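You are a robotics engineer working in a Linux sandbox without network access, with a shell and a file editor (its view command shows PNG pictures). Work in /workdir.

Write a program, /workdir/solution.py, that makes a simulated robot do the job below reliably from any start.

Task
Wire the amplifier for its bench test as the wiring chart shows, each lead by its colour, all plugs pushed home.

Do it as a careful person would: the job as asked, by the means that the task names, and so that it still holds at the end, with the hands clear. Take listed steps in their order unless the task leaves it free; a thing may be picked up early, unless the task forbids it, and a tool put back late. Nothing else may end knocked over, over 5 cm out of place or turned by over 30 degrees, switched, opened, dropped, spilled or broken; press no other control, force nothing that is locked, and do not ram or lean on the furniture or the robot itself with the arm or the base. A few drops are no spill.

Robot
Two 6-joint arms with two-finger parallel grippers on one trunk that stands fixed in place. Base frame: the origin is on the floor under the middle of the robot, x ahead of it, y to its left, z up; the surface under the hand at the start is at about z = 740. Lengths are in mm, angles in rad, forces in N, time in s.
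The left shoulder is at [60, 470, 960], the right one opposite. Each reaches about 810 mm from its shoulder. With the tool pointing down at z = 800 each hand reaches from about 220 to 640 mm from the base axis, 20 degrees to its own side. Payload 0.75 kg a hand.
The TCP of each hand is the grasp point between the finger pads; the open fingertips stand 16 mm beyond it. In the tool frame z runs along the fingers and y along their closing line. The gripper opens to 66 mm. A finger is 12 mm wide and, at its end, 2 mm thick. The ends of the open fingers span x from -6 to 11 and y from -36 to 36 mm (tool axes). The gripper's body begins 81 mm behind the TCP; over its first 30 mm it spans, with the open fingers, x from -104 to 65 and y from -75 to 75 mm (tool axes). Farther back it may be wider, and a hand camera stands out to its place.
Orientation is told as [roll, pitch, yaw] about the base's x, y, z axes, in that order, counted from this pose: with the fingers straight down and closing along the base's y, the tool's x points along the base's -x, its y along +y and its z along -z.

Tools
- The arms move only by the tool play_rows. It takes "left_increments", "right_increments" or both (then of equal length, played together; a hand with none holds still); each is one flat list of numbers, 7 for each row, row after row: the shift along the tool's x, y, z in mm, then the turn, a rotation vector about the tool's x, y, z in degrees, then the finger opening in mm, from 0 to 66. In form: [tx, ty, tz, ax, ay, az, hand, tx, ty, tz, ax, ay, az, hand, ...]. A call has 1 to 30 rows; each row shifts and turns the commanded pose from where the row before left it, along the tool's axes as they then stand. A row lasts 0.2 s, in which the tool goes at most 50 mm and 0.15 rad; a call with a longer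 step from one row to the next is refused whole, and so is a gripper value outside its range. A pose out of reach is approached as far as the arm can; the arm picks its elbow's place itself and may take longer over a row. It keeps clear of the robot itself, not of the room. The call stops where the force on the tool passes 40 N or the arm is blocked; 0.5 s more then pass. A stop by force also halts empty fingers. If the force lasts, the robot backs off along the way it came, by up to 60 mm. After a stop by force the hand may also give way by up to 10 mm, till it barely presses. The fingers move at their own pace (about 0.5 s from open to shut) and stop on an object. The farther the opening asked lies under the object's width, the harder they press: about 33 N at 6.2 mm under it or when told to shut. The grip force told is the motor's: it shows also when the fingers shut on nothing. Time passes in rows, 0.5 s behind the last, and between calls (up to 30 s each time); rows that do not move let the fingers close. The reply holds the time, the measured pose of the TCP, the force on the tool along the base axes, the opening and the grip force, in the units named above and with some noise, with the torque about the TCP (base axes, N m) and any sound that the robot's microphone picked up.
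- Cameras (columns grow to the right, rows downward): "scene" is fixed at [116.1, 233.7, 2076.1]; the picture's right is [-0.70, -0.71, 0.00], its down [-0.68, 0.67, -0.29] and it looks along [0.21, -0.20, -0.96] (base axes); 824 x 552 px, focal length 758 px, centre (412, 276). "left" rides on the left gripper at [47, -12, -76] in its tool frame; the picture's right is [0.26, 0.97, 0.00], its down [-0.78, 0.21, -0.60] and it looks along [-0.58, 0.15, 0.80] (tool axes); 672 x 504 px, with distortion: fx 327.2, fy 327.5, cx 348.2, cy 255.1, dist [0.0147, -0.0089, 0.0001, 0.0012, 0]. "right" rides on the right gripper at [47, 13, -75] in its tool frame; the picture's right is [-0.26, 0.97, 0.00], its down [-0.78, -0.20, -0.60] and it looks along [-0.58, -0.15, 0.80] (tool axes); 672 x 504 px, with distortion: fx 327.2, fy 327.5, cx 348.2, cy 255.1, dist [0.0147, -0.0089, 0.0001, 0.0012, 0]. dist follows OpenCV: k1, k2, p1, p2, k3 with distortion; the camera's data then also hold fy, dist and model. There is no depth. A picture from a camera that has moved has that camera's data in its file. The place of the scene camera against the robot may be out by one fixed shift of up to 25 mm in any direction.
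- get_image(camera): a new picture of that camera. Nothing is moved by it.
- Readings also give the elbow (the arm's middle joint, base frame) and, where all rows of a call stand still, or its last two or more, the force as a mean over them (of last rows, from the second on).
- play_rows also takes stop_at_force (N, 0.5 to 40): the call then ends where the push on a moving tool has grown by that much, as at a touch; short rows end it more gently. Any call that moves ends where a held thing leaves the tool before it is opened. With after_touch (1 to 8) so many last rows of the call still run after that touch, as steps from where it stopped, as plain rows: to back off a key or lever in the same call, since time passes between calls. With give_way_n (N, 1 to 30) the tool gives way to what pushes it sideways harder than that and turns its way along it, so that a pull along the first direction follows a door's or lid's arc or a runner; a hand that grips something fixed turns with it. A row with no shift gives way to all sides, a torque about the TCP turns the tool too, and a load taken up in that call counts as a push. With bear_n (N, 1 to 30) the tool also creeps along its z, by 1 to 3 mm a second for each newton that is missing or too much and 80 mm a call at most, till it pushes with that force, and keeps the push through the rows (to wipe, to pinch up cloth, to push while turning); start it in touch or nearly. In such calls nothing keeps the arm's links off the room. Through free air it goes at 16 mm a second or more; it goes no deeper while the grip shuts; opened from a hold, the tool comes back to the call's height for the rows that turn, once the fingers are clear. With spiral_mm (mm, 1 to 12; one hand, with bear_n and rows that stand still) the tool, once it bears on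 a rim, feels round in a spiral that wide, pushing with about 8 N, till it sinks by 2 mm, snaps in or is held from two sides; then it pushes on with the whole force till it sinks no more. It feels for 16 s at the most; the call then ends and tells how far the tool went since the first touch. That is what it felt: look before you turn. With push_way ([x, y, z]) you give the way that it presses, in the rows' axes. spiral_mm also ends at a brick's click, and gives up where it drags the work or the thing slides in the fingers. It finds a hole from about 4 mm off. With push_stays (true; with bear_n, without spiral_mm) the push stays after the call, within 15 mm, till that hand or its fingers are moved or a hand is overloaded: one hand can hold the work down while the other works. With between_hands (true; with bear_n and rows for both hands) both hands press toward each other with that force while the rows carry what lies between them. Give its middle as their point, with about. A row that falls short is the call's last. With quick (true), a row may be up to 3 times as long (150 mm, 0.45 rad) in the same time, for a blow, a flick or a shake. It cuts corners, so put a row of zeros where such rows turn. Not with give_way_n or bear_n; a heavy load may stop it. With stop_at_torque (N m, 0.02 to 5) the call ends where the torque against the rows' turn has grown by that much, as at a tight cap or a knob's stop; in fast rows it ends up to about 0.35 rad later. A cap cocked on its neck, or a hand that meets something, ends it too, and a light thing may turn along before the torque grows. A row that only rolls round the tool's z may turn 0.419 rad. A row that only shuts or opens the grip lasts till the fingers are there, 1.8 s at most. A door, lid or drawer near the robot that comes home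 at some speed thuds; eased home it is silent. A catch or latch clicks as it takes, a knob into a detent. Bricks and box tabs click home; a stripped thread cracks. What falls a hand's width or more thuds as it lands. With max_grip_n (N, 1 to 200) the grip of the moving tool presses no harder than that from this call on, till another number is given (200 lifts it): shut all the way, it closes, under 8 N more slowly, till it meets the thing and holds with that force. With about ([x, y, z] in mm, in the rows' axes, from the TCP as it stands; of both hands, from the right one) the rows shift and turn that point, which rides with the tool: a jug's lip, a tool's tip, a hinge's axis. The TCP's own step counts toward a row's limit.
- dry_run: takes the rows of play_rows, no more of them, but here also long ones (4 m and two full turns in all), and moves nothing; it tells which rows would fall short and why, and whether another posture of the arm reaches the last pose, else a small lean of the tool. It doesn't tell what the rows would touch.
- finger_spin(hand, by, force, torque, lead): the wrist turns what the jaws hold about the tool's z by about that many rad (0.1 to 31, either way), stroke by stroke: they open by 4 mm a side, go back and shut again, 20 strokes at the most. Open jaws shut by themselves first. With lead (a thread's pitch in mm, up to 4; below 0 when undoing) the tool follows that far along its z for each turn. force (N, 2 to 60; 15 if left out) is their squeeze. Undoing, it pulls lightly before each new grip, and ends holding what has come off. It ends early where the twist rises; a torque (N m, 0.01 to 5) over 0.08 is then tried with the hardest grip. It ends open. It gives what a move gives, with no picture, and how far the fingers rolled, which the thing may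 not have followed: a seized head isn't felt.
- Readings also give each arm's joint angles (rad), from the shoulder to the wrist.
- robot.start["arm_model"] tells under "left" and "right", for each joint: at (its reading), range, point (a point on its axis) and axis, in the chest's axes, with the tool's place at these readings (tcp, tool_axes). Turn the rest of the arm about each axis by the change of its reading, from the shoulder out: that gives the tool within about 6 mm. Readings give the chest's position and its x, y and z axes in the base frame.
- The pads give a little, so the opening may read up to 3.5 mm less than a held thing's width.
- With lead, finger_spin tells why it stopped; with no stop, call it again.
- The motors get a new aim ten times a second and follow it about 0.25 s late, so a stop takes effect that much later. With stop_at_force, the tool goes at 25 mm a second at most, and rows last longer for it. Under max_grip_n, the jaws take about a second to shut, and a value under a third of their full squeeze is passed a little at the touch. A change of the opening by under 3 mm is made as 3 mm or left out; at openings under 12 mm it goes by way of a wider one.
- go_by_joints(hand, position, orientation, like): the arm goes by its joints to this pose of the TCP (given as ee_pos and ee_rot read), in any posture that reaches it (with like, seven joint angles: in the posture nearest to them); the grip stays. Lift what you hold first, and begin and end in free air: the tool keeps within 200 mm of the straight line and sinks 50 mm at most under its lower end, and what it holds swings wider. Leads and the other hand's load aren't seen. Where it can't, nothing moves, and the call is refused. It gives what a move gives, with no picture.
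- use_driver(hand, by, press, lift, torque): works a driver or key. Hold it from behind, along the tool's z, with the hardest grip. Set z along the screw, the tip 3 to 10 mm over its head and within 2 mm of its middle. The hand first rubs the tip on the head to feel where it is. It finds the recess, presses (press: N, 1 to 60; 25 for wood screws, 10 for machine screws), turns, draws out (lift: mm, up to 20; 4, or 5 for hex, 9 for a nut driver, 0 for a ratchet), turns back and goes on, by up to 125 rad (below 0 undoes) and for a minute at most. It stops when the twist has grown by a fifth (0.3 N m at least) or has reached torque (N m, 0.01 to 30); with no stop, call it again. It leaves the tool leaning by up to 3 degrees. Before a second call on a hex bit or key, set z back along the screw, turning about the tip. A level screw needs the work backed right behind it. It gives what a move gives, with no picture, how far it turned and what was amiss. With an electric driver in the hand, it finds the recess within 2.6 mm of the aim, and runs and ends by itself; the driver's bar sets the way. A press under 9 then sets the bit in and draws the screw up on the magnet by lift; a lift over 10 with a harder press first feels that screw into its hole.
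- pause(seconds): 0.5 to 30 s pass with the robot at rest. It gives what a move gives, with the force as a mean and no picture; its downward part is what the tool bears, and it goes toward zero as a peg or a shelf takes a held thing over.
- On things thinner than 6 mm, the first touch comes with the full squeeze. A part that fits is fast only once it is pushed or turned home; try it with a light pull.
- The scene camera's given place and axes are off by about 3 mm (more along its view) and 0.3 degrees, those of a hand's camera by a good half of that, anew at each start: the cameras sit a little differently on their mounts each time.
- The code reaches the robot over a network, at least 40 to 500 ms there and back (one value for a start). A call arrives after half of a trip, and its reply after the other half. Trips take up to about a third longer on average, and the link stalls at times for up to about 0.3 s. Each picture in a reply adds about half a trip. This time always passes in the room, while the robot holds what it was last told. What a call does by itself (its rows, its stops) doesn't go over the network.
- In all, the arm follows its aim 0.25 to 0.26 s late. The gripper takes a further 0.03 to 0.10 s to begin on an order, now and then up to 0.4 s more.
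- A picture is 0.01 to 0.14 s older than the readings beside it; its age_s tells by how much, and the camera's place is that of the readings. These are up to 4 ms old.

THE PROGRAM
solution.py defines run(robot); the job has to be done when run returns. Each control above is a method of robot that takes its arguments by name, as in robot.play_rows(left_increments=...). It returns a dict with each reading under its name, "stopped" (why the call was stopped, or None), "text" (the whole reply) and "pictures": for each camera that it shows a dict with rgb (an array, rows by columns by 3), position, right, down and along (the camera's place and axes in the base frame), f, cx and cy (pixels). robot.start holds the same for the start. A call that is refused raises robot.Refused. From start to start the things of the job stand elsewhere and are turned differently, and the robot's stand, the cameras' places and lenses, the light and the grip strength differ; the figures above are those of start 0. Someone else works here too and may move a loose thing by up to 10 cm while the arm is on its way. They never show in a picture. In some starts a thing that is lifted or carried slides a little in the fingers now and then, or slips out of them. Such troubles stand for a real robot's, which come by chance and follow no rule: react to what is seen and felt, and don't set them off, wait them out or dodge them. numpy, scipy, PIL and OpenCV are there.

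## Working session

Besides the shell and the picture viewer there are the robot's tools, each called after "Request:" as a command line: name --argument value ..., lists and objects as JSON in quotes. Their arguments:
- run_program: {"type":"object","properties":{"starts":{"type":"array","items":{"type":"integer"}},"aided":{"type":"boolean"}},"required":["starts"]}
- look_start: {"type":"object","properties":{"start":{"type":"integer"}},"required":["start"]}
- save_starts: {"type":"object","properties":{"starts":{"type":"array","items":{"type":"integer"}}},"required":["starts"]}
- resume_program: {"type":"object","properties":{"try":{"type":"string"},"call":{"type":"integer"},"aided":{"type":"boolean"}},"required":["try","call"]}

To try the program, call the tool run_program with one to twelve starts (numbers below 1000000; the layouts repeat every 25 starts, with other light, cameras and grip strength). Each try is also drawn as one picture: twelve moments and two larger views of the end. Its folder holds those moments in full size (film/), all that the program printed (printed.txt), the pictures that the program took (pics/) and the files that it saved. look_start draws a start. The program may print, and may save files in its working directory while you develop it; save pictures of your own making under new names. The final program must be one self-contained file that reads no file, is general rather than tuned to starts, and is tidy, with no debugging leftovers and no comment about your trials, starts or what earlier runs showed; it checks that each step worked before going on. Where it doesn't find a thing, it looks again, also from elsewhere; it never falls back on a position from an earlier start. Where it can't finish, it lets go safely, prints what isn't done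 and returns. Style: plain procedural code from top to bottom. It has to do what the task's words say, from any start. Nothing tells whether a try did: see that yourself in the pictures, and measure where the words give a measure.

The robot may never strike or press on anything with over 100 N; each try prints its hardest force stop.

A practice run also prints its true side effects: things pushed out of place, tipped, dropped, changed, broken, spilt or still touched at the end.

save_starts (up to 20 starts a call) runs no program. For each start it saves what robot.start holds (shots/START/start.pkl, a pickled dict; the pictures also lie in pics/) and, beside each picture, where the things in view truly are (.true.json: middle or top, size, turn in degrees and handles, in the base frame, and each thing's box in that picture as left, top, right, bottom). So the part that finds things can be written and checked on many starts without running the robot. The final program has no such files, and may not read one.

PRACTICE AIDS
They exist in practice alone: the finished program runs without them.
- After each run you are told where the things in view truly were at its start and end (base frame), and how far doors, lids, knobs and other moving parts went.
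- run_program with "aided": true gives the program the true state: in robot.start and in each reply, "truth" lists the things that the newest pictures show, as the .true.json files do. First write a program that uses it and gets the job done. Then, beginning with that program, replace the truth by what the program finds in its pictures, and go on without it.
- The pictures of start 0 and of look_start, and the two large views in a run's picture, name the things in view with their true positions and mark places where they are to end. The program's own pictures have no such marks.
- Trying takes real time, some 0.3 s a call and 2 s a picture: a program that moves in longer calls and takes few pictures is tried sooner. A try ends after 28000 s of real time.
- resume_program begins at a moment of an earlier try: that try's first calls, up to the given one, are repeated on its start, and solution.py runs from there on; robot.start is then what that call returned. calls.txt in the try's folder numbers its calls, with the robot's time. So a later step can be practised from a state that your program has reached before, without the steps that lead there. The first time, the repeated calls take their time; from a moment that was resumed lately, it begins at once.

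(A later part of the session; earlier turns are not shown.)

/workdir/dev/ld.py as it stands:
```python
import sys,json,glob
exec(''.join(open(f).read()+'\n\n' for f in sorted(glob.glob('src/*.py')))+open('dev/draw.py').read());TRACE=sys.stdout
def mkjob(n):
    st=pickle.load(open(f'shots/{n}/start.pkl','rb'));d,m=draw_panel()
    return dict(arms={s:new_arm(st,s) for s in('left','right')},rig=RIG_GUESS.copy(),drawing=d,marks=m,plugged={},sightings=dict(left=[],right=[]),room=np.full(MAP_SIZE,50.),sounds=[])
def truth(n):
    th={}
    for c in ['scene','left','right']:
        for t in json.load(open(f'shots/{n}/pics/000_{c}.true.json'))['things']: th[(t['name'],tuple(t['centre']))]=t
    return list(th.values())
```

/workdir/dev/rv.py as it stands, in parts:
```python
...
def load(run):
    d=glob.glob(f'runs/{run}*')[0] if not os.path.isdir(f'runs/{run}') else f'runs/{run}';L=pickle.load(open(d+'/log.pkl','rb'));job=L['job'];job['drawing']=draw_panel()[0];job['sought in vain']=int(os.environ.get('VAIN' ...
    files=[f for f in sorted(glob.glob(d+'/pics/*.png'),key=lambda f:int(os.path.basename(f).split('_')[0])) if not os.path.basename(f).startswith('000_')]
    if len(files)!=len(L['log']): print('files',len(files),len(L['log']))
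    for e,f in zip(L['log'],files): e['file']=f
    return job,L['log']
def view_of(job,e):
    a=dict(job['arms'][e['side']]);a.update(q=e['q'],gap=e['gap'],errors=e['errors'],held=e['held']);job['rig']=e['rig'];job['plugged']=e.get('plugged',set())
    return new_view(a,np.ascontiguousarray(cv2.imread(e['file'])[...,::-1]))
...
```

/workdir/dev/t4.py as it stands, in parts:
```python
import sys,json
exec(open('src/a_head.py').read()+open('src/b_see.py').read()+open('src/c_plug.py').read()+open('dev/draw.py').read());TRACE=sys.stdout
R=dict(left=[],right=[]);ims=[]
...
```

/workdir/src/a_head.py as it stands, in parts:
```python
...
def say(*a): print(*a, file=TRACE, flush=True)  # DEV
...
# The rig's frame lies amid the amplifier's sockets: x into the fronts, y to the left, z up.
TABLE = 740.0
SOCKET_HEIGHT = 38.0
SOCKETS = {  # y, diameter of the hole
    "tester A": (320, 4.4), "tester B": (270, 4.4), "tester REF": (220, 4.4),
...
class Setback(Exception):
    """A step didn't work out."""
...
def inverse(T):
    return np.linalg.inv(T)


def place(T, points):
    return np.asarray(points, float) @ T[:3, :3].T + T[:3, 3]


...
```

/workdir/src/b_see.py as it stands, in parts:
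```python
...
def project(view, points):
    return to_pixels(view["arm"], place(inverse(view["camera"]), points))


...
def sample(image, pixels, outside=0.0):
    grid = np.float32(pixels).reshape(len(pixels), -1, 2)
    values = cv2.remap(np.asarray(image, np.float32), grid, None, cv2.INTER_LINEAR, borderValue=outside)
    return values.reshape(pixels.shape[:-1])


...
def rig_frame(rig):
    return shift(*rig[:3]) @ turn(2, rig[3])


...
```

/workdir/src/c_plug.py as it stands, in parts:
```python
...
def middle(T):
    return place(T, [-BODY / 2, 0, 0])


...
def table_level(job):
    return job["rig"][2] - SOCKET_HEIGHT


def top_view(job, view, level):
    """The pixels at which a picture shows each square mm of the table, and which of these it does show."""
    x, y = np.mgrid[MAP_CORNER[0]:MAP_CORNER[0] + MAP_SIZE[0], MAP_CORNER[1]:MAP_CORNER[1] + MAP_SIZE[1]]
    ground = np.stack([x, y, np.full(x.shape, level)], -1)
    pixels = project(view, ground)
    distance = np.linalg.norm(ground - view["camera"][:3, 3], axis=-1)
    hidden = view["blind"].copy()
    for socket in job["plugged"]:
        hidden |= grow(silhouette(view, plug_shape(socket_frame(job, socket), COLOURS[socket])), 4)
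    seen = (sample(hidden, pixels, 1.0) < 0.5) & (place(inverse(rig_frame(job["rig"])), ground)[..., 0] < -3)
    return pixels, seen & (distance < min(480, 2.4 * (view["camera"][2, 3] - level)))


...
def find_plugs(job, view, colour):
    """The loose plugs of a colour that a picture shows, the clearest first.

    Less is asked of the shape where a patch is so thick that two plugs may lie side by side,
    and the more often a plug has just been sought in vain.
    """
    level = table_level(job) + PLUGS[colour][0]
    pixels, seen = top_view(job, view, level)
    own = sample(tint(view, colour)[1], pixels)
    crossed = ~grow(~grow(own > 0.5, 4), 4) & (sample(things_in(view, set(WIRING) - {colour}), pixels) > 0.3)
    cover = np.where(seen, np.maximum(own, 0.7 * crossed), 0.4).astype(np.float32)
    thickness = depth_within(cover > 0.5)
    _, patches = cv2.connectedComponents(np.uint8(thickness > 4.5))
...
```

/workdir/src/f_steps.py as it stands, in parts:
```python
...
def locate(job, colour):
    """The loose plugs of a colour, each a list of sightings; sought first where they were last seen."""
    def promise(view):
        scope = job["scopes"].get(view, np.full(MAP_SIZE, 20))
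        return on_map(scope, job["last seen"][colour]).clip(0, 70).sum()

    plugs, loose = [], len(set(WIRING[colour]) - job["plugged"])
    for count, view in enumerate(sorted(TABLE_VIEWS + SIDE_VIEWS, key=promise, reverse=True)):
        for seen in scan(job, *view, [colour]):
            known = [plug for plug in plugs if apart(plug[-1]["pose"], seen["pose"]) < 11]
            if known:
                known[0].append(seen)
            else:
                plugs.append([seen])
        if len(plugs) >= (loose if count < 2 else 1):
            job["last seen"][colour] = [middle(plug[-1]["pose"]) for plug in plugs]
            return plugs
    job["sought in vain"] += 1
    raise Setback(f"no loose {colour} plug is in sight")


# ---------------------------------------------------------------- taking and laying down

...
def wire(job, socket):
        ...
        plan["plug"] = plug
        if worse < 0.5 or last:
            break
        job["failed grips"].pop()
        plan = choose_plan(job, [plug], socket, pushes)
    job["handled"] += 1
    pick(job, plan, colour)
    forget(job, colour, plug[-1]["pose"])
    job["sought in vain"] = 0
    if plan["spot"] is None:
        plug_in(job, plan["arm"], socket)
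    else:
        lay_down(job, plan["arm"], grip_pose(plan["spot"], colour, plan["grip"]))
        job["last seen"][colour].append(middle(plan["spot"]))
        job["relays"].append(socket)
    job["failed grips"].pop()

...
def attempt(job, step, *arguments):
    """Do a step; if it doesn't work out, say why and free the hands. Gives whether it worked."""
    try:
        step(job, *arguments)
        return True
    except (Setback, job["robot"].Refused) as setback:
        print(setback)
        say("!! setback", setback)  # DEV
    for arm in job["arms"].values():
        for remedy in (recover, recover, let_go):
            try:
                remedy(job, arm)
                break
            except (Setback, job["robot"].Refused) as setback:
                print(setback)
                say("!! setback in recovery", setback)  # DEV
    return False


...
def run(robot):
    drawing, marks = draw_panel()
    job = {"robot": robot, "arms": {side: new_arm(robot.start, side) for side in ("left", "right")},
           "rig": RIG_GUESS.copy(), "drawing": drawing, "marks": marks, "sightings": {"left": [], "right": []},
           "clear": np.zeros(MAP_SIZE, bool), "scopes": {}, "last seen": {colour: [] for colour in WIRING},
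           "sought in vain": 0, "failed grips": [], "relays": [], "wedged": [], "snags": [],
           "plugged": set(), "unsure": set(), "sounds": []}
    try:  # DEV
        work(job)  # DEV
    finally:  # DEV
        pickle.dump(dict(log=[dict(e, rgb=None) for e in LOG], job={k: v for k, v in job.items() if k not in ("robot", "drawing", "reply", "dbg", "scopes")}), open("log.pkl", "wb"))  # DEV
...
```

```bash
cd /workdir && cat > dev/t35.py <<'PY'
exec(open('dev/rv.py').read().split("if __name__")[0])
for d in sorted(glob.glob('runs/024*')+glob.glob('runs/020*')+glob.glob('runs/019*')):
    job,G=load(os.path.basename(d));e=G[12];v=view_of(job,e)
    x,y=np.mgrid[100:260,-330:-200]
    px=project(v,np.stack([x,y,np.full(x.shape,table_level(job))],-1));g=sample(v['grey'],px,np.nan)/v['light'];ok=sample(v['blind'],px,1.)<.5
    prof=np.nanmedian(np.where(ok,g,np.nan),1);dark=np.nonzero(prof<0.55)[0]
    print(d[5:],'rig x %.0f'%job['rig'][0],'seen from',100+np.nonzero(np.isfinite(prof))[0].min(),'edge',100+dark.max() if len(dark) else None)
PY
python3 dev/t35.py 2>/dev/null
```

```text
019_start28 rig x 553 seen from 204 edge 220
019_start29 rig x 557 seen from 200 edge 225
019_start30 rig x 559 seen from 205 edge 225
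019_start31 rig x 554 seen from 205 edge 220
019_start32 rig x 551 seen from 203 edge 220
019_start34 rig x 506 seen from 206 edge None
019_start35 rig x 555 seen from 209 edge 225
019_start36 rig x 556 seen from 201 edge 222
019_start37 rig x 560 seen from 201 edge 226
019_start38 rig x 558 seen from 202 edge 228
019_start47 rig x 564 seen from 203 edge 230
019_start48 rig x 558 seen from 205 edge 226
020_start39 rig x 553 seen from 206 edge 220
020_start40 rig x 557 seen from 203 edge 222
020_start41 rig x 555 seen from 207 edge 220
020_start42 rig x 551 seen from 203 edge 218
020_start43 rig x 558 seen from 206 edge 225
020_start44 rig x 558 seen from 203 edge 225
020_start45 rig x 507 seen from 204 edge None
020_start46 rig x 556 seen from 204 edge 224
020_start49 rig x 553 seen from 200 edge 215
020_start56 rig x 555 seen from 207 edge 221
020_start57 rig x 551 seen from 207 edge 220
020_start82 rig x 551 seen from 207 edge 220
024_start50 rig x 551 seen from 208 edge 220
024_start51 rig x 557 seen from 205 edge 227
024_start52 rig x 510 seen from 205 edge None
024_start53 rig x 552 seen from 206 edge 220
024_start54 rig x 558 seen from 206 edge 225
024_start55 rig x 560 seen from 205 edge 225
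024_start58 rig x 551 seen from 207 edge 218
024_start59 rig x 506 seen from 206 edge None
024_start60 rig x 558 seen from 202 edge 227
024_start61 rig x 556 seen from 209 edge 222
024_start62 rig x 560 seen from 206 edge 226
024_start63 rig x 560 seen from 207 edge 228
```

```bash
cd /workdir && python3 - <<'PY'
p='src/c_plug.py';s=open(p).read()
old='''    seen = (sample(hidden, pixels, 1.0) < 0.5) & (place(inverse(rig_frame(job["rig"])), ground)[..., 0] < -3)
    return pixels, seen & (distance'''
new='''    before = -place(inverse(rig_frame(job["rig"])), ground)[..., 0]
    seen = (sample(hidden, pixels, 1.0) < 0.5) & (before > 3) & (before < TABLE_DEPTH)
    return pixels, seen & (distance'''
assert old in s;s=s.replace(old,new)
s=s.replace('''    and the more often a plug has just been sought in vain.''','''    and the more setbacks there have been since a plug was last picked up.''')
s=s.replace('job["sought in vain"]','job["setbacks"]')
open(p,'w').write(s)
p='src/a_head.py';s=open(p).read()
s=s.replace('''TABLE = 740.0
''','''TABLE = 740.0
TABLE_DEPTH = 325.0  # from the fronts to the table's near edge
''')
open(p,'w').write(s)
p='src/f_steps.py';s=open(p).read()
old=s[s.index('        if len(plugs) >= (loose'):s.index('# ---------------------------------------------------------------- taking and')]
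new='''        if count >= job["setbacks"] and len(plugs) >= (loose if count < 2 else 1):
            break
    if not plugs:
        raise Setback(f"no loose {colour} plug is in sight")
    job["last seen"][colour] = [middle(plug[-1]["pose"]) for plug in plugs]
    return plugs


'''
s=s.replace(old,new)
s=s.replace('''    """The loose plugs of a colour, each a list of sightings; sought first where they were last seen."""''','''    """The loose plugs of a colour, each a list of sightings.

    They are sought first where they were last seen, and from one more place after each setback.
    """''')
s=s.replace('''        job["sought in vain"] += 1
''','')
s=s.replace('job["sought in vain"] = 0','job["setbacks"] = 0').replace('"sought in vain": 0','"setbacks": 0')
s=s.replace('''        say("!! setback", setback)  # DEV
''','''        say("!! setback", setback)  # DEV
        job["setbacks"] += 1
''')
open(p,'w').write(s)
PY
sed -i "s/job\['sought in vain'\]/job['setbacks']/" dev/rv.py; grep -n "setbacks\|vain" src/*.py; ./build.sh; export OMP_NUM_THREADS=1; python3 dev/t30.py edge black; python3 dev/t31.py k48gate edge -v | grep -v "^odd.*hove"
```

```text
src/c_plug.py:203:    and the more setbacks there have been since a plug was last picked up.
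src/c_plug.py:214:    slack += 0.05 * min(job["setbacks"], 4)
src/f_steps.py:68:        if count >= job["setbacks"] and len(plugs) >= (loose if count < 2 else 1):
src/f_steps.py:364:    job["setbacks"] = 0
src/f_steps.py:429:        job["setbacks"] += 1
src/f_steps.py:464:           "setbacks": 0, "failed grips": [], "relays": [], "wedged": [], "snags": [],
1641 lines
k48gate recall 424 / 424 odd 27 | clump 41 / 59 wrong 3 time 0.49
edge recall 424 / 424 odd 21 | clump 41 / 59 wrong 3 time 0.36
odd ('014_start15', 13, 'black', 'scan') [ 393. -118.  745.] 57 0.53 0.77
odd ('014_start15', 32, 'black', 'scan') [ 394. -119.  745.] 56 0.59 0.75
odd ('014_start7', 14, 'black', 'scan') [ 345. -236.  747.] 81 0.59 0.71
odd ('014_start9', 13, 'black', 'scan') [ 348. -288.  748.] 54 0.58 0.77
odd ('015_start15', 13, 'black', 'scan') [ 394. -118.  745.] 57 0.47 0.77
odd ('015_start21', 14, 'black', 'scan') [ 448. -215.  747.] 92 0.55 0.76
odd ('015_start24', 13, 'black', 'scan') [ 391. -158.  744.] 71 0.77 0.65
odd ('019_start31', 69, 'black', 'scan') [ 376. -316.  747.] 123 0.48 0.80
odd ('019_start32', 15, 'black', 'scan') [ 346. -236.  747.] 81 0.58 0.75
```

```bash
cd /workdir && cat build.sh && ./build.sh final && wc -l solution.py && cp solution.py bak/final_a.py && cp -r src bak/src_final_a && sed -n 1,420p solution.py
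```

```text
#!/bin/bash
# ./build.sh [final]
cd /workdir
python3 - "$1" <<'PY'
import sys,glob
s='\n\n'.join(open(f).read().rstrip('\n')+'\n' for f in sorted(glob.glob('src/*.py')))
if sys.argv[1]=='final': s=''.join(l for l in s.splitlines(True) if not l.rstrip().endswith('# DEV'))
compile(s,'solution.py','exec');open('solution.py','w').write(s);print(s.count('\n'),'lines')
PY
1594 lines
1594 solution.py
"""Wire the amplifier for its bench test.

The lettering on the boxes tells where the rig stands and how far each arm's readings are off.
Each plug is then found on the table, gripped by its body, measured in the fingers and pushed
into its socket till it snaps. Lengths are in mm and angles in rad, unless degrees are named.
"""
import itertools
import re

import cv2
import numpy as np
from scipy.optimize import least_squares
from scipy.spatial.transform import Rotation

# The wiring chart: each lead's two sockets.
WIRING = {
    "red": ("tester A", "CH1"),
    "blue": ("tester B", "CH3"),
    "yellow": ("tester REF", "REF"),
    "green": ("trigger OUT", "TRIG"),
    "black": ("battery OUT", "DC"),
}
COLOURS = {socket: colour for colour, sockets in WIRING.items() for socket in sockets}

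# The rig's frame lies amid the amplifier's sockets: x into the fronts, y to the left, z up.
TABLE = 740.0
TABLE_DEPTH = 325.0  # from the fronts to the table's near edge
SOCKET_HEIGHT = 38.0
SOCKETS = {  # y, diameter of the hole
    "tester A": (320, 4.4), "tester B": (270, 4.4), "tester REF": (220, 4.4),
    "CH1": (130, 4.4), "CH2": (78, 4.4), "CH3": (26, 4.4), "REF": (-26, 4.4),
    "TRIG": (-78, 7.0), "DC": (-130, 6.0), "trigger OUT": (-230, 7.0), "battery OUT": (-335, 6.0),
}
BOXES = [  # y, half width, z of the top, grey of the front
    (270, 85, 54, 65), (0, 165, 70, 170), (-230, 45, 54, 110), (-335, 40, 54, 50),
]
TITLES = [  # text, y, z, size of the type
    ("SIGNAL TESTER", 270, 41.4, 16.6), ("AMPLIFIER", 0, 54.1, 22.7),
    ("TRIGGER", -230, 44, 11.1), ("UNIT", -230, 32, 11.1),
    ("BATTERY", -335, 44, 11.0), ("UNIT", -335, 32, 11.1),
]
LETTERING = TITLES + [(name.split()[-1], y, 17.1, 12.5) for name, (y, _) in SOCKETS.items()]
LETTER_WIDTHS = {"ABCDHNRU": 72, "EPSY": 67, "FLT": 61, "GO": 78, "I ": 28, "M": 83, "123": 56}
PANEL_SCALE = 3  # pixels per mm in the drawing of the fronts
PANEL_CORNER = (380, 90)  # y and z of that drawing's first pixel

# A plug's frame lies where its pin leaves its body, with x along the pin.
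BODY, BOOT = 32.0, 10.0
PLUGS = {  # half width of the body, how square it is, pin length, pin radius
    "red": (6.35, 3.6, 14.0, 1.9), "blue": (6.35, 3.6, 14.0, 1.9), "yellow": (6.35, 3.6, 14.0, 1.9),
    "green": (7.32, 3.6, 30.0, 3.2), "black": (6.27, 4.4, 9.5, 2.75),
}
HELD_DOUBT = (3, 0.7, 2, 10, 3, 1.5)  # of a plug's pose in the fingers: mm and degrees

MAP_CORNER, MAP_SIZE = (170, -540), (420, 940)  # the part of the table that is mapped

# The hand, in the tool's frame.
OPEN = 66.0
FINGER = [  # sections: z, x from and to, y from and to (beyond half the opening)
    (16, -1, 8, 0, 2), (-38, -20, 17.5, 4, 25), (-50, -24, 27, 5, 27), (-62, -28, 29, 6, 28),
    (-81, -22, 22, 6, 28),
]
HAND_BLOCKS = [  # lowest and highest corners of the rail, the two cameras and the wrist
    ((-38, -75, -115), (32, 75, -81)), ((-112, -22, -145), (-40, 22, -81)),
    ((32, -26, -97), (65, 26, -68)), ((-36, -36, -230), (36, 36, -115)),
]
HAND_EXTREMES = [(0, y, z) for y in (-75, 75) for z in (-81, -115)] + [(65, 0, -97), (-112, 0, -100), (0, 0, -220)]
TRUNK_LIMIT = 177.0  # the robot lets those points come no nearer to its trunk than this x

# The arms' joints, counted as in link_frames.
JOINT_AXES = (2, 1, 1, 2, 1, 2)
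JOINT_LOW = np.array([-1.9, -0.6, 0.42, -2.9, 0.25, -2.9])
JOINT_HIGH = np.array([1.9, 1.33, 2.7, 2.9, 2.05, 2.9])
STIFFNESS = np.array([190, 330, 385, 70, 140, 20]) * 1000.0  # N mm per rad
DEAD_BAND = np.array([1.5, 3, 4, 1.5, 1.5, 1.5]) / 1000  # a joint isn't turned back for less
LAG_GAINS = np.array([0.8, 1, 1, 0.6, 0.6, 0.6])
SAG_SHARE = np.array([0.75, 0.5, 0.75, 0.75, 0.75, 0.75])  # of a miss; the rest is put down to friction
# How far an arm may be off: joint offsets, sag, shift and turn of its camera on the mount.
ARM_DOUBT = np.array([0.03, 0.02, 0.02, 0.05, 0.05, 0.05] + [0.008] * 4 + [1.5] * 3 + [0.004] * 3)
RIG_GUESS = np.array([530.0, -110.0, TABLE + SOCKET_HEIGHT, 0.0])
RIG_DOUBT = np.array([80.0, 150.0, 1.0, 0.15])

# Places to look from: x, y, z, yaw and tilt of the tool in degrees.
PANEL_VIEWS = {
    "left": [(330, 60, 950, 0, 42), (370, 200, 920, 0, 40), (370, 90, 900, -45, 28),
             (350, -40, 900, -10, 35), (420, 150, 850, -5, 25), (370, 40, 890, 30, 25)],
    "right": [(330, -130, 950, 0, 42), (370, -330, 920, 0, 40), (370, -210, 900, 45, 25),
              (350, -10, 900, 10, 35), (420, -280, 850, 5, 25), (370, -170, 890, -30, 25)],
}
TABLE_VIEWS = [
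    ("right", (250, -240, 980, 0, 8)), ("right", (350, -240, 980, 0, 15)), ("right", (320, -100, 960, 0, 12)),
    ("left", (250, 40, 980, 0, 8)), ("left", (350, 40, 980, 0, 15)),
]
SIDE_VIEWS = [
    ("left", (370, 60, 960, -90, 10)), ("right", (370, -240, 960, 90, 10)),
    ("left", (370, 260, 960, -90, 10)), ("right", (370, -440, 960, 90, 10)),
]
# The same in a socket's frame.
SOCKET_VIEWS = [(-35, 0, 110, 0, -5), (-65, 0, 95, 0, 25), (-75, 50, 95, -35, 25), (-75, -50, 95, 35, 25)]
PARKED = (290, 400, 1000)

HOVER = 55.0  # how far back along the fingers the hand waits before a grip
PARTING = 22.0  # how far a plug is pushed from another that lies against it
AWKWARD = 3.0  # the cost of a grip above which the plug is better laid down elsewhere first
CORD_REACH = 400.0  # how far a plug may be taken from its lead's other end
TUG = 30.0  # N; more than the joints' friction shows in free air
PROBES = [(0, 0), (0, 2), (0, -2), (2, 0), (-2, 0)]  # where a pin tries for its hole: y, z
ROUNDS, TRIES = 4, 7  # over all sockets, and for each socket in a round


class Setback(Exception):
    """A step didn't work out."""


# ---------------------------------------------------------------- poses and kinematics

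def shift(x, y, z):
    T = np.eye(4)
    T[:3, 3] = x, y, z
    return T


def turn(axis, angle):
    """The turn about the x, y or z axis (0, 1, 2) for one angle or an array of them."""
    i, j = (axis + 1) % 3, (axis + 2) % 3
    T = np.zeros(np.shape(angle) + (4, 4))
    T[..., 3, 3] = T[..., axis, axis] = 1
    T[..., i, i] = T[..., j, j] = np.cos(angle)
    T[..., j, i] = np.sin(angle)
    T[..., i, j] = -np.sin(angle)
    return T


def twist(step):
    """The pose made of a shift and a rotation vector."""
    T = shift(*step[:3])
    T[:3, :3] = cv2.Rodrigues(np.array(step[3:], float))[0]
    return T


def untwist(T):
    return np.r_[T[:3, 3], Rotation.from_matrix(T[:3, :3]).as_rotvec()]


def inverse(T):
    return np.linalg.inv(T)


def place(T, points):
    return np.asarray(points, float) @ T[:3, :3].T + T[:3, 3]


def heading(T):
    return np.arctan2(T[1, 0], T[0, 0])


def lean(tilt, roll=0.0):
    """The tool pointing down, then forward by tilt and to the left by roll (degrees)."""
    return turn(0, np.radians(roll)) @ turn(1, np.pi - np.radians(tilt))


def link_frames(arm, q):
    """The frames of the six joints and of the tool, for one posture or an array of them."""
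    frames, T = [], shift(*arm["shoulder"])
    for axis, angle, length in zip(JOINT_AXES, np.moveaxis(q, -1, 0), arm["lengths"]):
        frames.append(T @ turn(axis, angle))
        T = frames[-1] @ shift(0, 0, length)
    return frames + [T]


def forward(arm, q):
    return link_frames(arm, q)[-1]


def levers(arm, q):
    """How the TCP moves with each joint."""
    *frames, tool = link_frames(arm, q)
    return np.stack([np.cross(F[..., :3, axis], tool[..., :3, 3] - F[..., :3, 3])
                     for F, axis in zip(frames, JOINT_AXES)], -2)


def posture(arm, T):
    """The joint angles for a tool pose; out of reach, the elbow comes out straight."""
    _, upper, fore, _, _, hand = arm["lengths"]
    x, y, z = T[:3, 3] - hand * T[:3, 2] - arm["shoulder"]
    cosine = (x * x + y * y + z * z - upper ** 2 - fore ** 2) / (2 * upper * fore)
    bend = np.arccos(np.clip(cosine, -1, 1))
    slope = np.arctan2(np.hypot(x, y), z)
    slope -= np.arctan2(fore * np.sin(bend), upper + fore * np.cos(bend))
    W = (turn(2, np.arctan2(y, x)) @ turn(1, slope + bend)).T @ T
    return np.array([np.arctan2(y, x), slope, bend, np.arctan2(W[1, 2], W[0, 2]),
                     np.arccos(np.clip(W[2, 2], -1, 1)), np.arctan2(W[2, 1], -W[2, 0])])


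def joint_errors(arm, q, errors):
    """True angles minus their readings: fixed offsets, and sag under the arm's weight."""
    return errors[:6] + levers(arm, q)[..., 2] / 400 * np.r_[0, errors[6:10], 0]


def true_tool(arm, q=None, errors=None):
    q = arm["q"] if q is None else q
    errors = arm["errors"] if errors is None else errors
    return forward(arm, q + joint_errors(arm, q, errors))


def readings_for(arm, T):
    """The joint readings at which the tool truly is at T."""
    q = posture(arm, T)
    return q - joint_errors(arm, q - arm["errors"][:6], arm["errors"])


def read_tool(reply, side):
    T = shift(*reply[side + "_ee_pos"])
    T[:3, :3] = Rotation.from_euler("xyz", reply[side + "_ee_rot"]).as_matrix()
    return T @ lean(0)


def new_arm(start, side):
    model, picture = start["arm_model"][side], start["pictures"][side]
    points = np.array(model["point"])
    shoulder, elbow, wrist = points[[1, 3, 5]]
    upper, fore, hand = np.linalg.norm(np.diff([shoulder, elbow, wrist, model["tcp"]], axis=0), axis=1)
    camera = shift(*picture["position"])
    axes = np.transpose([picture["right"], picture["down"], picture["along"]])
    camera[:3, :3] = Rotation.from_matrix(axes).as_matrix()
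    tool = read_tool(start, side)
    arm = {
        "side": side, "outward": 1 if side == "left" else -1,
        "shoulder": shoulder + start["chest position"], "lengths": (0, upper, fore, 0, 0, hand),
        "mount": inverse(tool) @ camera, "errors": np.zeros(len(ARM_DOUBT)),
        "lens": (picture["f"], picture.get("fy", picture["f"]), picture["cx"], picture["cy"]),
        "distortion": np.array(picture.get("dist", np.zeros(5)), float),
        "sag": np.array([0, -22, -6, 0, 0, 0]) / 1000, "friction": np.array([3, 17, 7, 2, 3, 2]) / 1000,
        "way": np.ones(6), "lag doubt": 1.0, "aim": tool, "opening": OPEN, "gap": start[side + "_finger_gap"],
        "held": None, "taken at": None, "parked": False, "adrift": True, "caught": False,
        "fingertips": {-1: [], 1: []},
    }
    arm["q"] = posture(arm, tool)
    return arm


# ---------------------------------------------------------------- pictures

def listen(job, reply):
    job["sounds"] += re.findall("snap|pop", str(reply.get("heard")))


def look(job, arm):
    """A new picture from the arm's camera, with what is needed to place it."""
    reply = job["robot"].get_image(camera=arm["side"])
    listen(job, reply)
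    rgb = reply["pictures"][arm["side"]]["rgb"]
    return new_view(arm, np.ascontiguousarray(rgb, np.uint8))


def new_view(arm, rgb):
    grey = cv2.cvtColor(rgb, cv2.COLOR_RGB2GRAY).astype(np.float32)
    view = {"arm": arm, "q": arm["q"].copy(), "gap": arm["gap"], "rgb": rgb, "grey": grey}
    view["camera"] = camera_pose(arm, view["q"], arm["errors"])
    fingers = silhouette(view, [place(true_tool(arm), part) for part in finger_parts(arm["gap"], 2.0)])
    view["light"] = np.percentile(grey[~fingers], 70)
    table = np.median(rgb[abs(grey / view["light"] - 1) < 0.15][::16], 0)
    view["balanced"] = rgb * (view["light"] / table).astype(np.float32)
    dull = np.ptp(rgb, axis=2) < 14 + 0.3 * grey
    view["blind"] = grow(fingers & dull & (grey < 0.65 * view["light"]), 2)
    return view


def camera_pose(arm, q, errors):
    return true_tool(arm, q, errors) @ arm["mount"] @ twist(errors[10:])


def to_pixels(arm, points):
    """Pixels of points that are given in the camera's frame."""
    fx, fy, cx, cy = arm["lens"]
    k1, k2, p1, p2, _ = arm["distortion"]
    depth = np.maximum(points[..., 2], 1.0)
    x, y = points[..., 0] / depth, points[..., 1] / depth
    xd, yd = np.clip(x, -1.5, 1.5), np.clip(y, -1.5, 1.5)
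    r = xd * xd + yd * yd
    radial = 1 + k1 * r + k2 * r * r
    return np.stack([fx * (x * radial + 2 * p1 * xd * yd + p2 * (r + 2 * xd * xd)) + cx,
                     fy * (y * radial + 2 * p2 * xd * yd + p1 * (r + 2 * yd * yd)) + cy], -1)


def project(view, points):
    return to_pixels(view["arm"], place(inverse(view["camera"]), points))


def cast(view, pixels, axis, level, frame=np.eye(4)):
    """Where the rays of these pixels meet the plane on which the frame's coordinate has that level."""
    fx, fy, cx, cy = view["arm"]["lens"]
    matrix = np.array([[fx, 0, cx], [0, fy, cy], [0, 0, 1.0]])
    flat = cv2.undistortPoints(np.array(pixels, float).reshape(-1, 1, 2), matrix, view["arm"]["distortion"])
    camera = inverse(frame) @ view["camera"]
    rays = np.c_[flat[:, 0], np.ones(len(flat))] @ camera[:3, :3].T
    return camera[:3, 3] + rays * ((level - camera[axis, 3]) / rays[:, axis])[:, None]


def sample(image, pixels, outside=0.0):
    grid = np.float32(pixels).reshape(len(pixels), -1, 2)
    values = cv2.remap(np.asarray(image, np.float32), grid, None, cv2.INTER_LINEAR, borderValue=outside)
    return values.reshape(pixels.shape[:-1])


def grow(mask, radius):
    disc = cv2.getStructuringElement(cv2.MORPH_ELLIPSE, (2 * radius + 1, 2 * radius + 1))
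    return cv2.dilate(mask.astype(np.uint8), disc) > 0


def silhouette(view, parts):
    """The pixels that convex parts cover."""
    mask = np.zeros(view["grey"].shape, np.uint8)
    for part in parts:
        corners = np.clip(project(view, part), -20000, 20000) * 8
        cv2.fillConvexPoly(mask, cv2.convexHull(corners.astype(np.int32)), 1, cv2.LINE_8, 3)
    return mask > 0


def finger_parts(gap, margin=0.0):
    """Both fingers as convex pieces in the tool's frame, each made of two rings of four corners."""
    rings = np.array([[(x, gap / 2 + y, z + margin) for x in (x0 - margin, x1 + margin)
                       for y in (y0 - margin, y1 + margin)] for z, x0, x1, y0, y1 in FINGER])
    return [np.vstack(pair) * [1, side, 1] for side in (-1, 1) for pair in zip(rings, rings[1:])]


def fingertip_pixels(arm, errors, side, inward=0.0):
    """Where the rear corner of a wide open fingertip shows, or a point of the finger that far within."""
    corner = np.array([FINGER[0][2], side * OPEN / 2, FINGER[0][0]]) + inward * np.array([-0.2, 0.3 * side, -1])
    return to_pixels(arm, place(inverse(arm["mount"] @ twist(errors[10:])), corner))


def note_fingertips(view):
    """Keep the pixels of the open fingertips that stand out in a picture: they tell how the camera sits."""
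    arm = view["arm"]
    for side, tips in arm["fingertips"].items():
        expected, within = (fingertip_pixels(arm, arm["errors"], side, inward) for inward in (0, 10))
        grid = expected + np.mgrid[-24:24:0.25, -24:24:0.25].T
        grey = sample(view["grey"], grid)
        dark, bright = np.percentile(grey, (5, 70))
        _, labels = cv2.connectedComponents(np.uint8(grey < (dark + bright) / 2))
        finger = grid[labels == np.argmax(np.bincount(labels[labels > 0], minlength=1))]
        tip = finger[np.argmax(finger @ (expected - within))]
        if bright > 2 * dark and abs(tip - expected).max() < 18:
            tips.append(tip)


# ---------------------------------------------------------------- the rig

def rig_frame(rig):
    return shift(*rig[:3]) @ turn(2, rig[3])


def draw_text(text):
    """White on black, 100 pixels to the size of the type."""
    cells = []
    for letter in text:
        width = next(w for letters, w in LETTER_WIDTHS.items() if letter in letters)
        cell = np.zeros((69, width), np.uint8)
        if letter != " ":
            canvas = np.zeros((160, 160), np.uint8)
            cv2.putText(canvas, letter, (20, 130), cv2.FONT_HERSHEY_SIMPLEX, 3.4, 255, 11, cv2.LINE_AA)
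            x, y, w, h = cv2.boundingRect(canvas)
            left = 2 if letter in "ATY" else 4 if letter in "CGOS23" else 6
            right = 20 if letter == "1" else 6 if letter in "HIMNU" else 3
            cell[:, left:width - right] = cv2.resize(canvas[y:y + h, x:x + w], (width - left - right, 69),
                                                     interpolation=cv2.INTER_AREA)
        cells.append(cell)
    return cv2.GaussianBlur(np.hstack(cells).astype(np.float32) / 255, (0, 0), 1.5)


def draw_panel():
    """A grey drawing of the boxes' fronts, and its landmarks: name, y, z, half width, half height."""
    y, z = np.meshgrid(PANEL_CORNER[0] - np.arange(780 * PANEL_SCALE) / PANEL_SCALE,
                       PANEL_CORNER[1] - np.arange(120 * PANEL_SCALE) / PANEL_SCALE)
    drawing = np.full(y.shape, 128.0)
    for middle, half, top, grey in BOXES:
        drawing[(abs(y - middle) < half) & (z < top)] = grey
    ink = np.where(drawing > 150, 30, 200)
    marks = []
    for text, ty, tz, size in LETTERING:
        letters = draw_text(text)
        rows, columns = letters.shape
        cover = sample(letters, np.stack([(ty - y) * 100 / size + (columns - 1) / 2,
                                          (tz - z) * 98 / size + (rows - 1) / 2], -1))
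        drawing += cover * (ink - drawing)
        width = columns * size / 100
        pieces = int(np.ceil(width / 35))
        marks += [(text, round(ty + width * ((k + 0.5) / pieces - 0.5)), round(tz),
                   round(width / pieces / 2) + 2, round(size * 0.35) + 2) for k in range(pieces)]
    for name, (sy, hole) in SOCKETS.items():
        distance = np.hypot(y - sy, z)
        for radius, grey in ((hole / 2 + 0.7, 110), (hole / 2, 28)):
            drawing += np.clip((radius - distance) * PANEL_SCALE + 0.5, 0, 1) * (grey - drawing)
        marks.append((name + " socket", sy, 0, 6, 6))
    return drawing.astype(np.float32), marks


def match_patch(job, view, frame, patch, reach, share=0.75, stride=1):
    """Seek a patch of the drawing (y, z, half width, half height) on the plane of the frame.

    At least that share of it must be in sight. Gives the likeness and the place found, in the frame.
    """
    y, z, half_y, half_z = patch
    distance = np.linalg.norm(place(frame, [0, y, z]) - view["camera"][:3, 3])
    column, row = (PANEL_CORNER[0] - y) * PANEL_SCALE, (PANEL_CORNER[1] - z) * PANEL_SCALE
    w, h = half_y * PANEL_SCALE, half_z * PANEL_SCALE
    model = job["drawing"][row - h:row + h + 1, column - w:column + w + 1]
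    blur = PANEL_SCALE * min(0.65 * distance / view["arm"]["lens"][0], 1.5)
    model = cv2.GaussianBlur(model, (0, 0), blur, borderType=cv2.BORDER_REPLICATE)[::stride, ::stride]
    model = model - model.mean()
    step = stride / PANEL_SCALE
    ys, zs = np.meshgrid(y + half_y + reach - step * np.arange(model.shape[1] + round(2 * reach / step)),
                         z + half_z + reach - step * np.arange(model.shape[0] + round(2 * reach / step)))
    pixels = project(view, place(frame, np.stack([0 * ys, ys, zs], -1)))
    seen = (sample(view["blind"], pixels, 1.0) < 0.01).astype(np.float32)
    if seen.sum() < share * model.size / 2:
        return 0.0, None
    image = (sample(view["grey"], pixels) - 128) * seen
    ones = np.ones_like(model)
```

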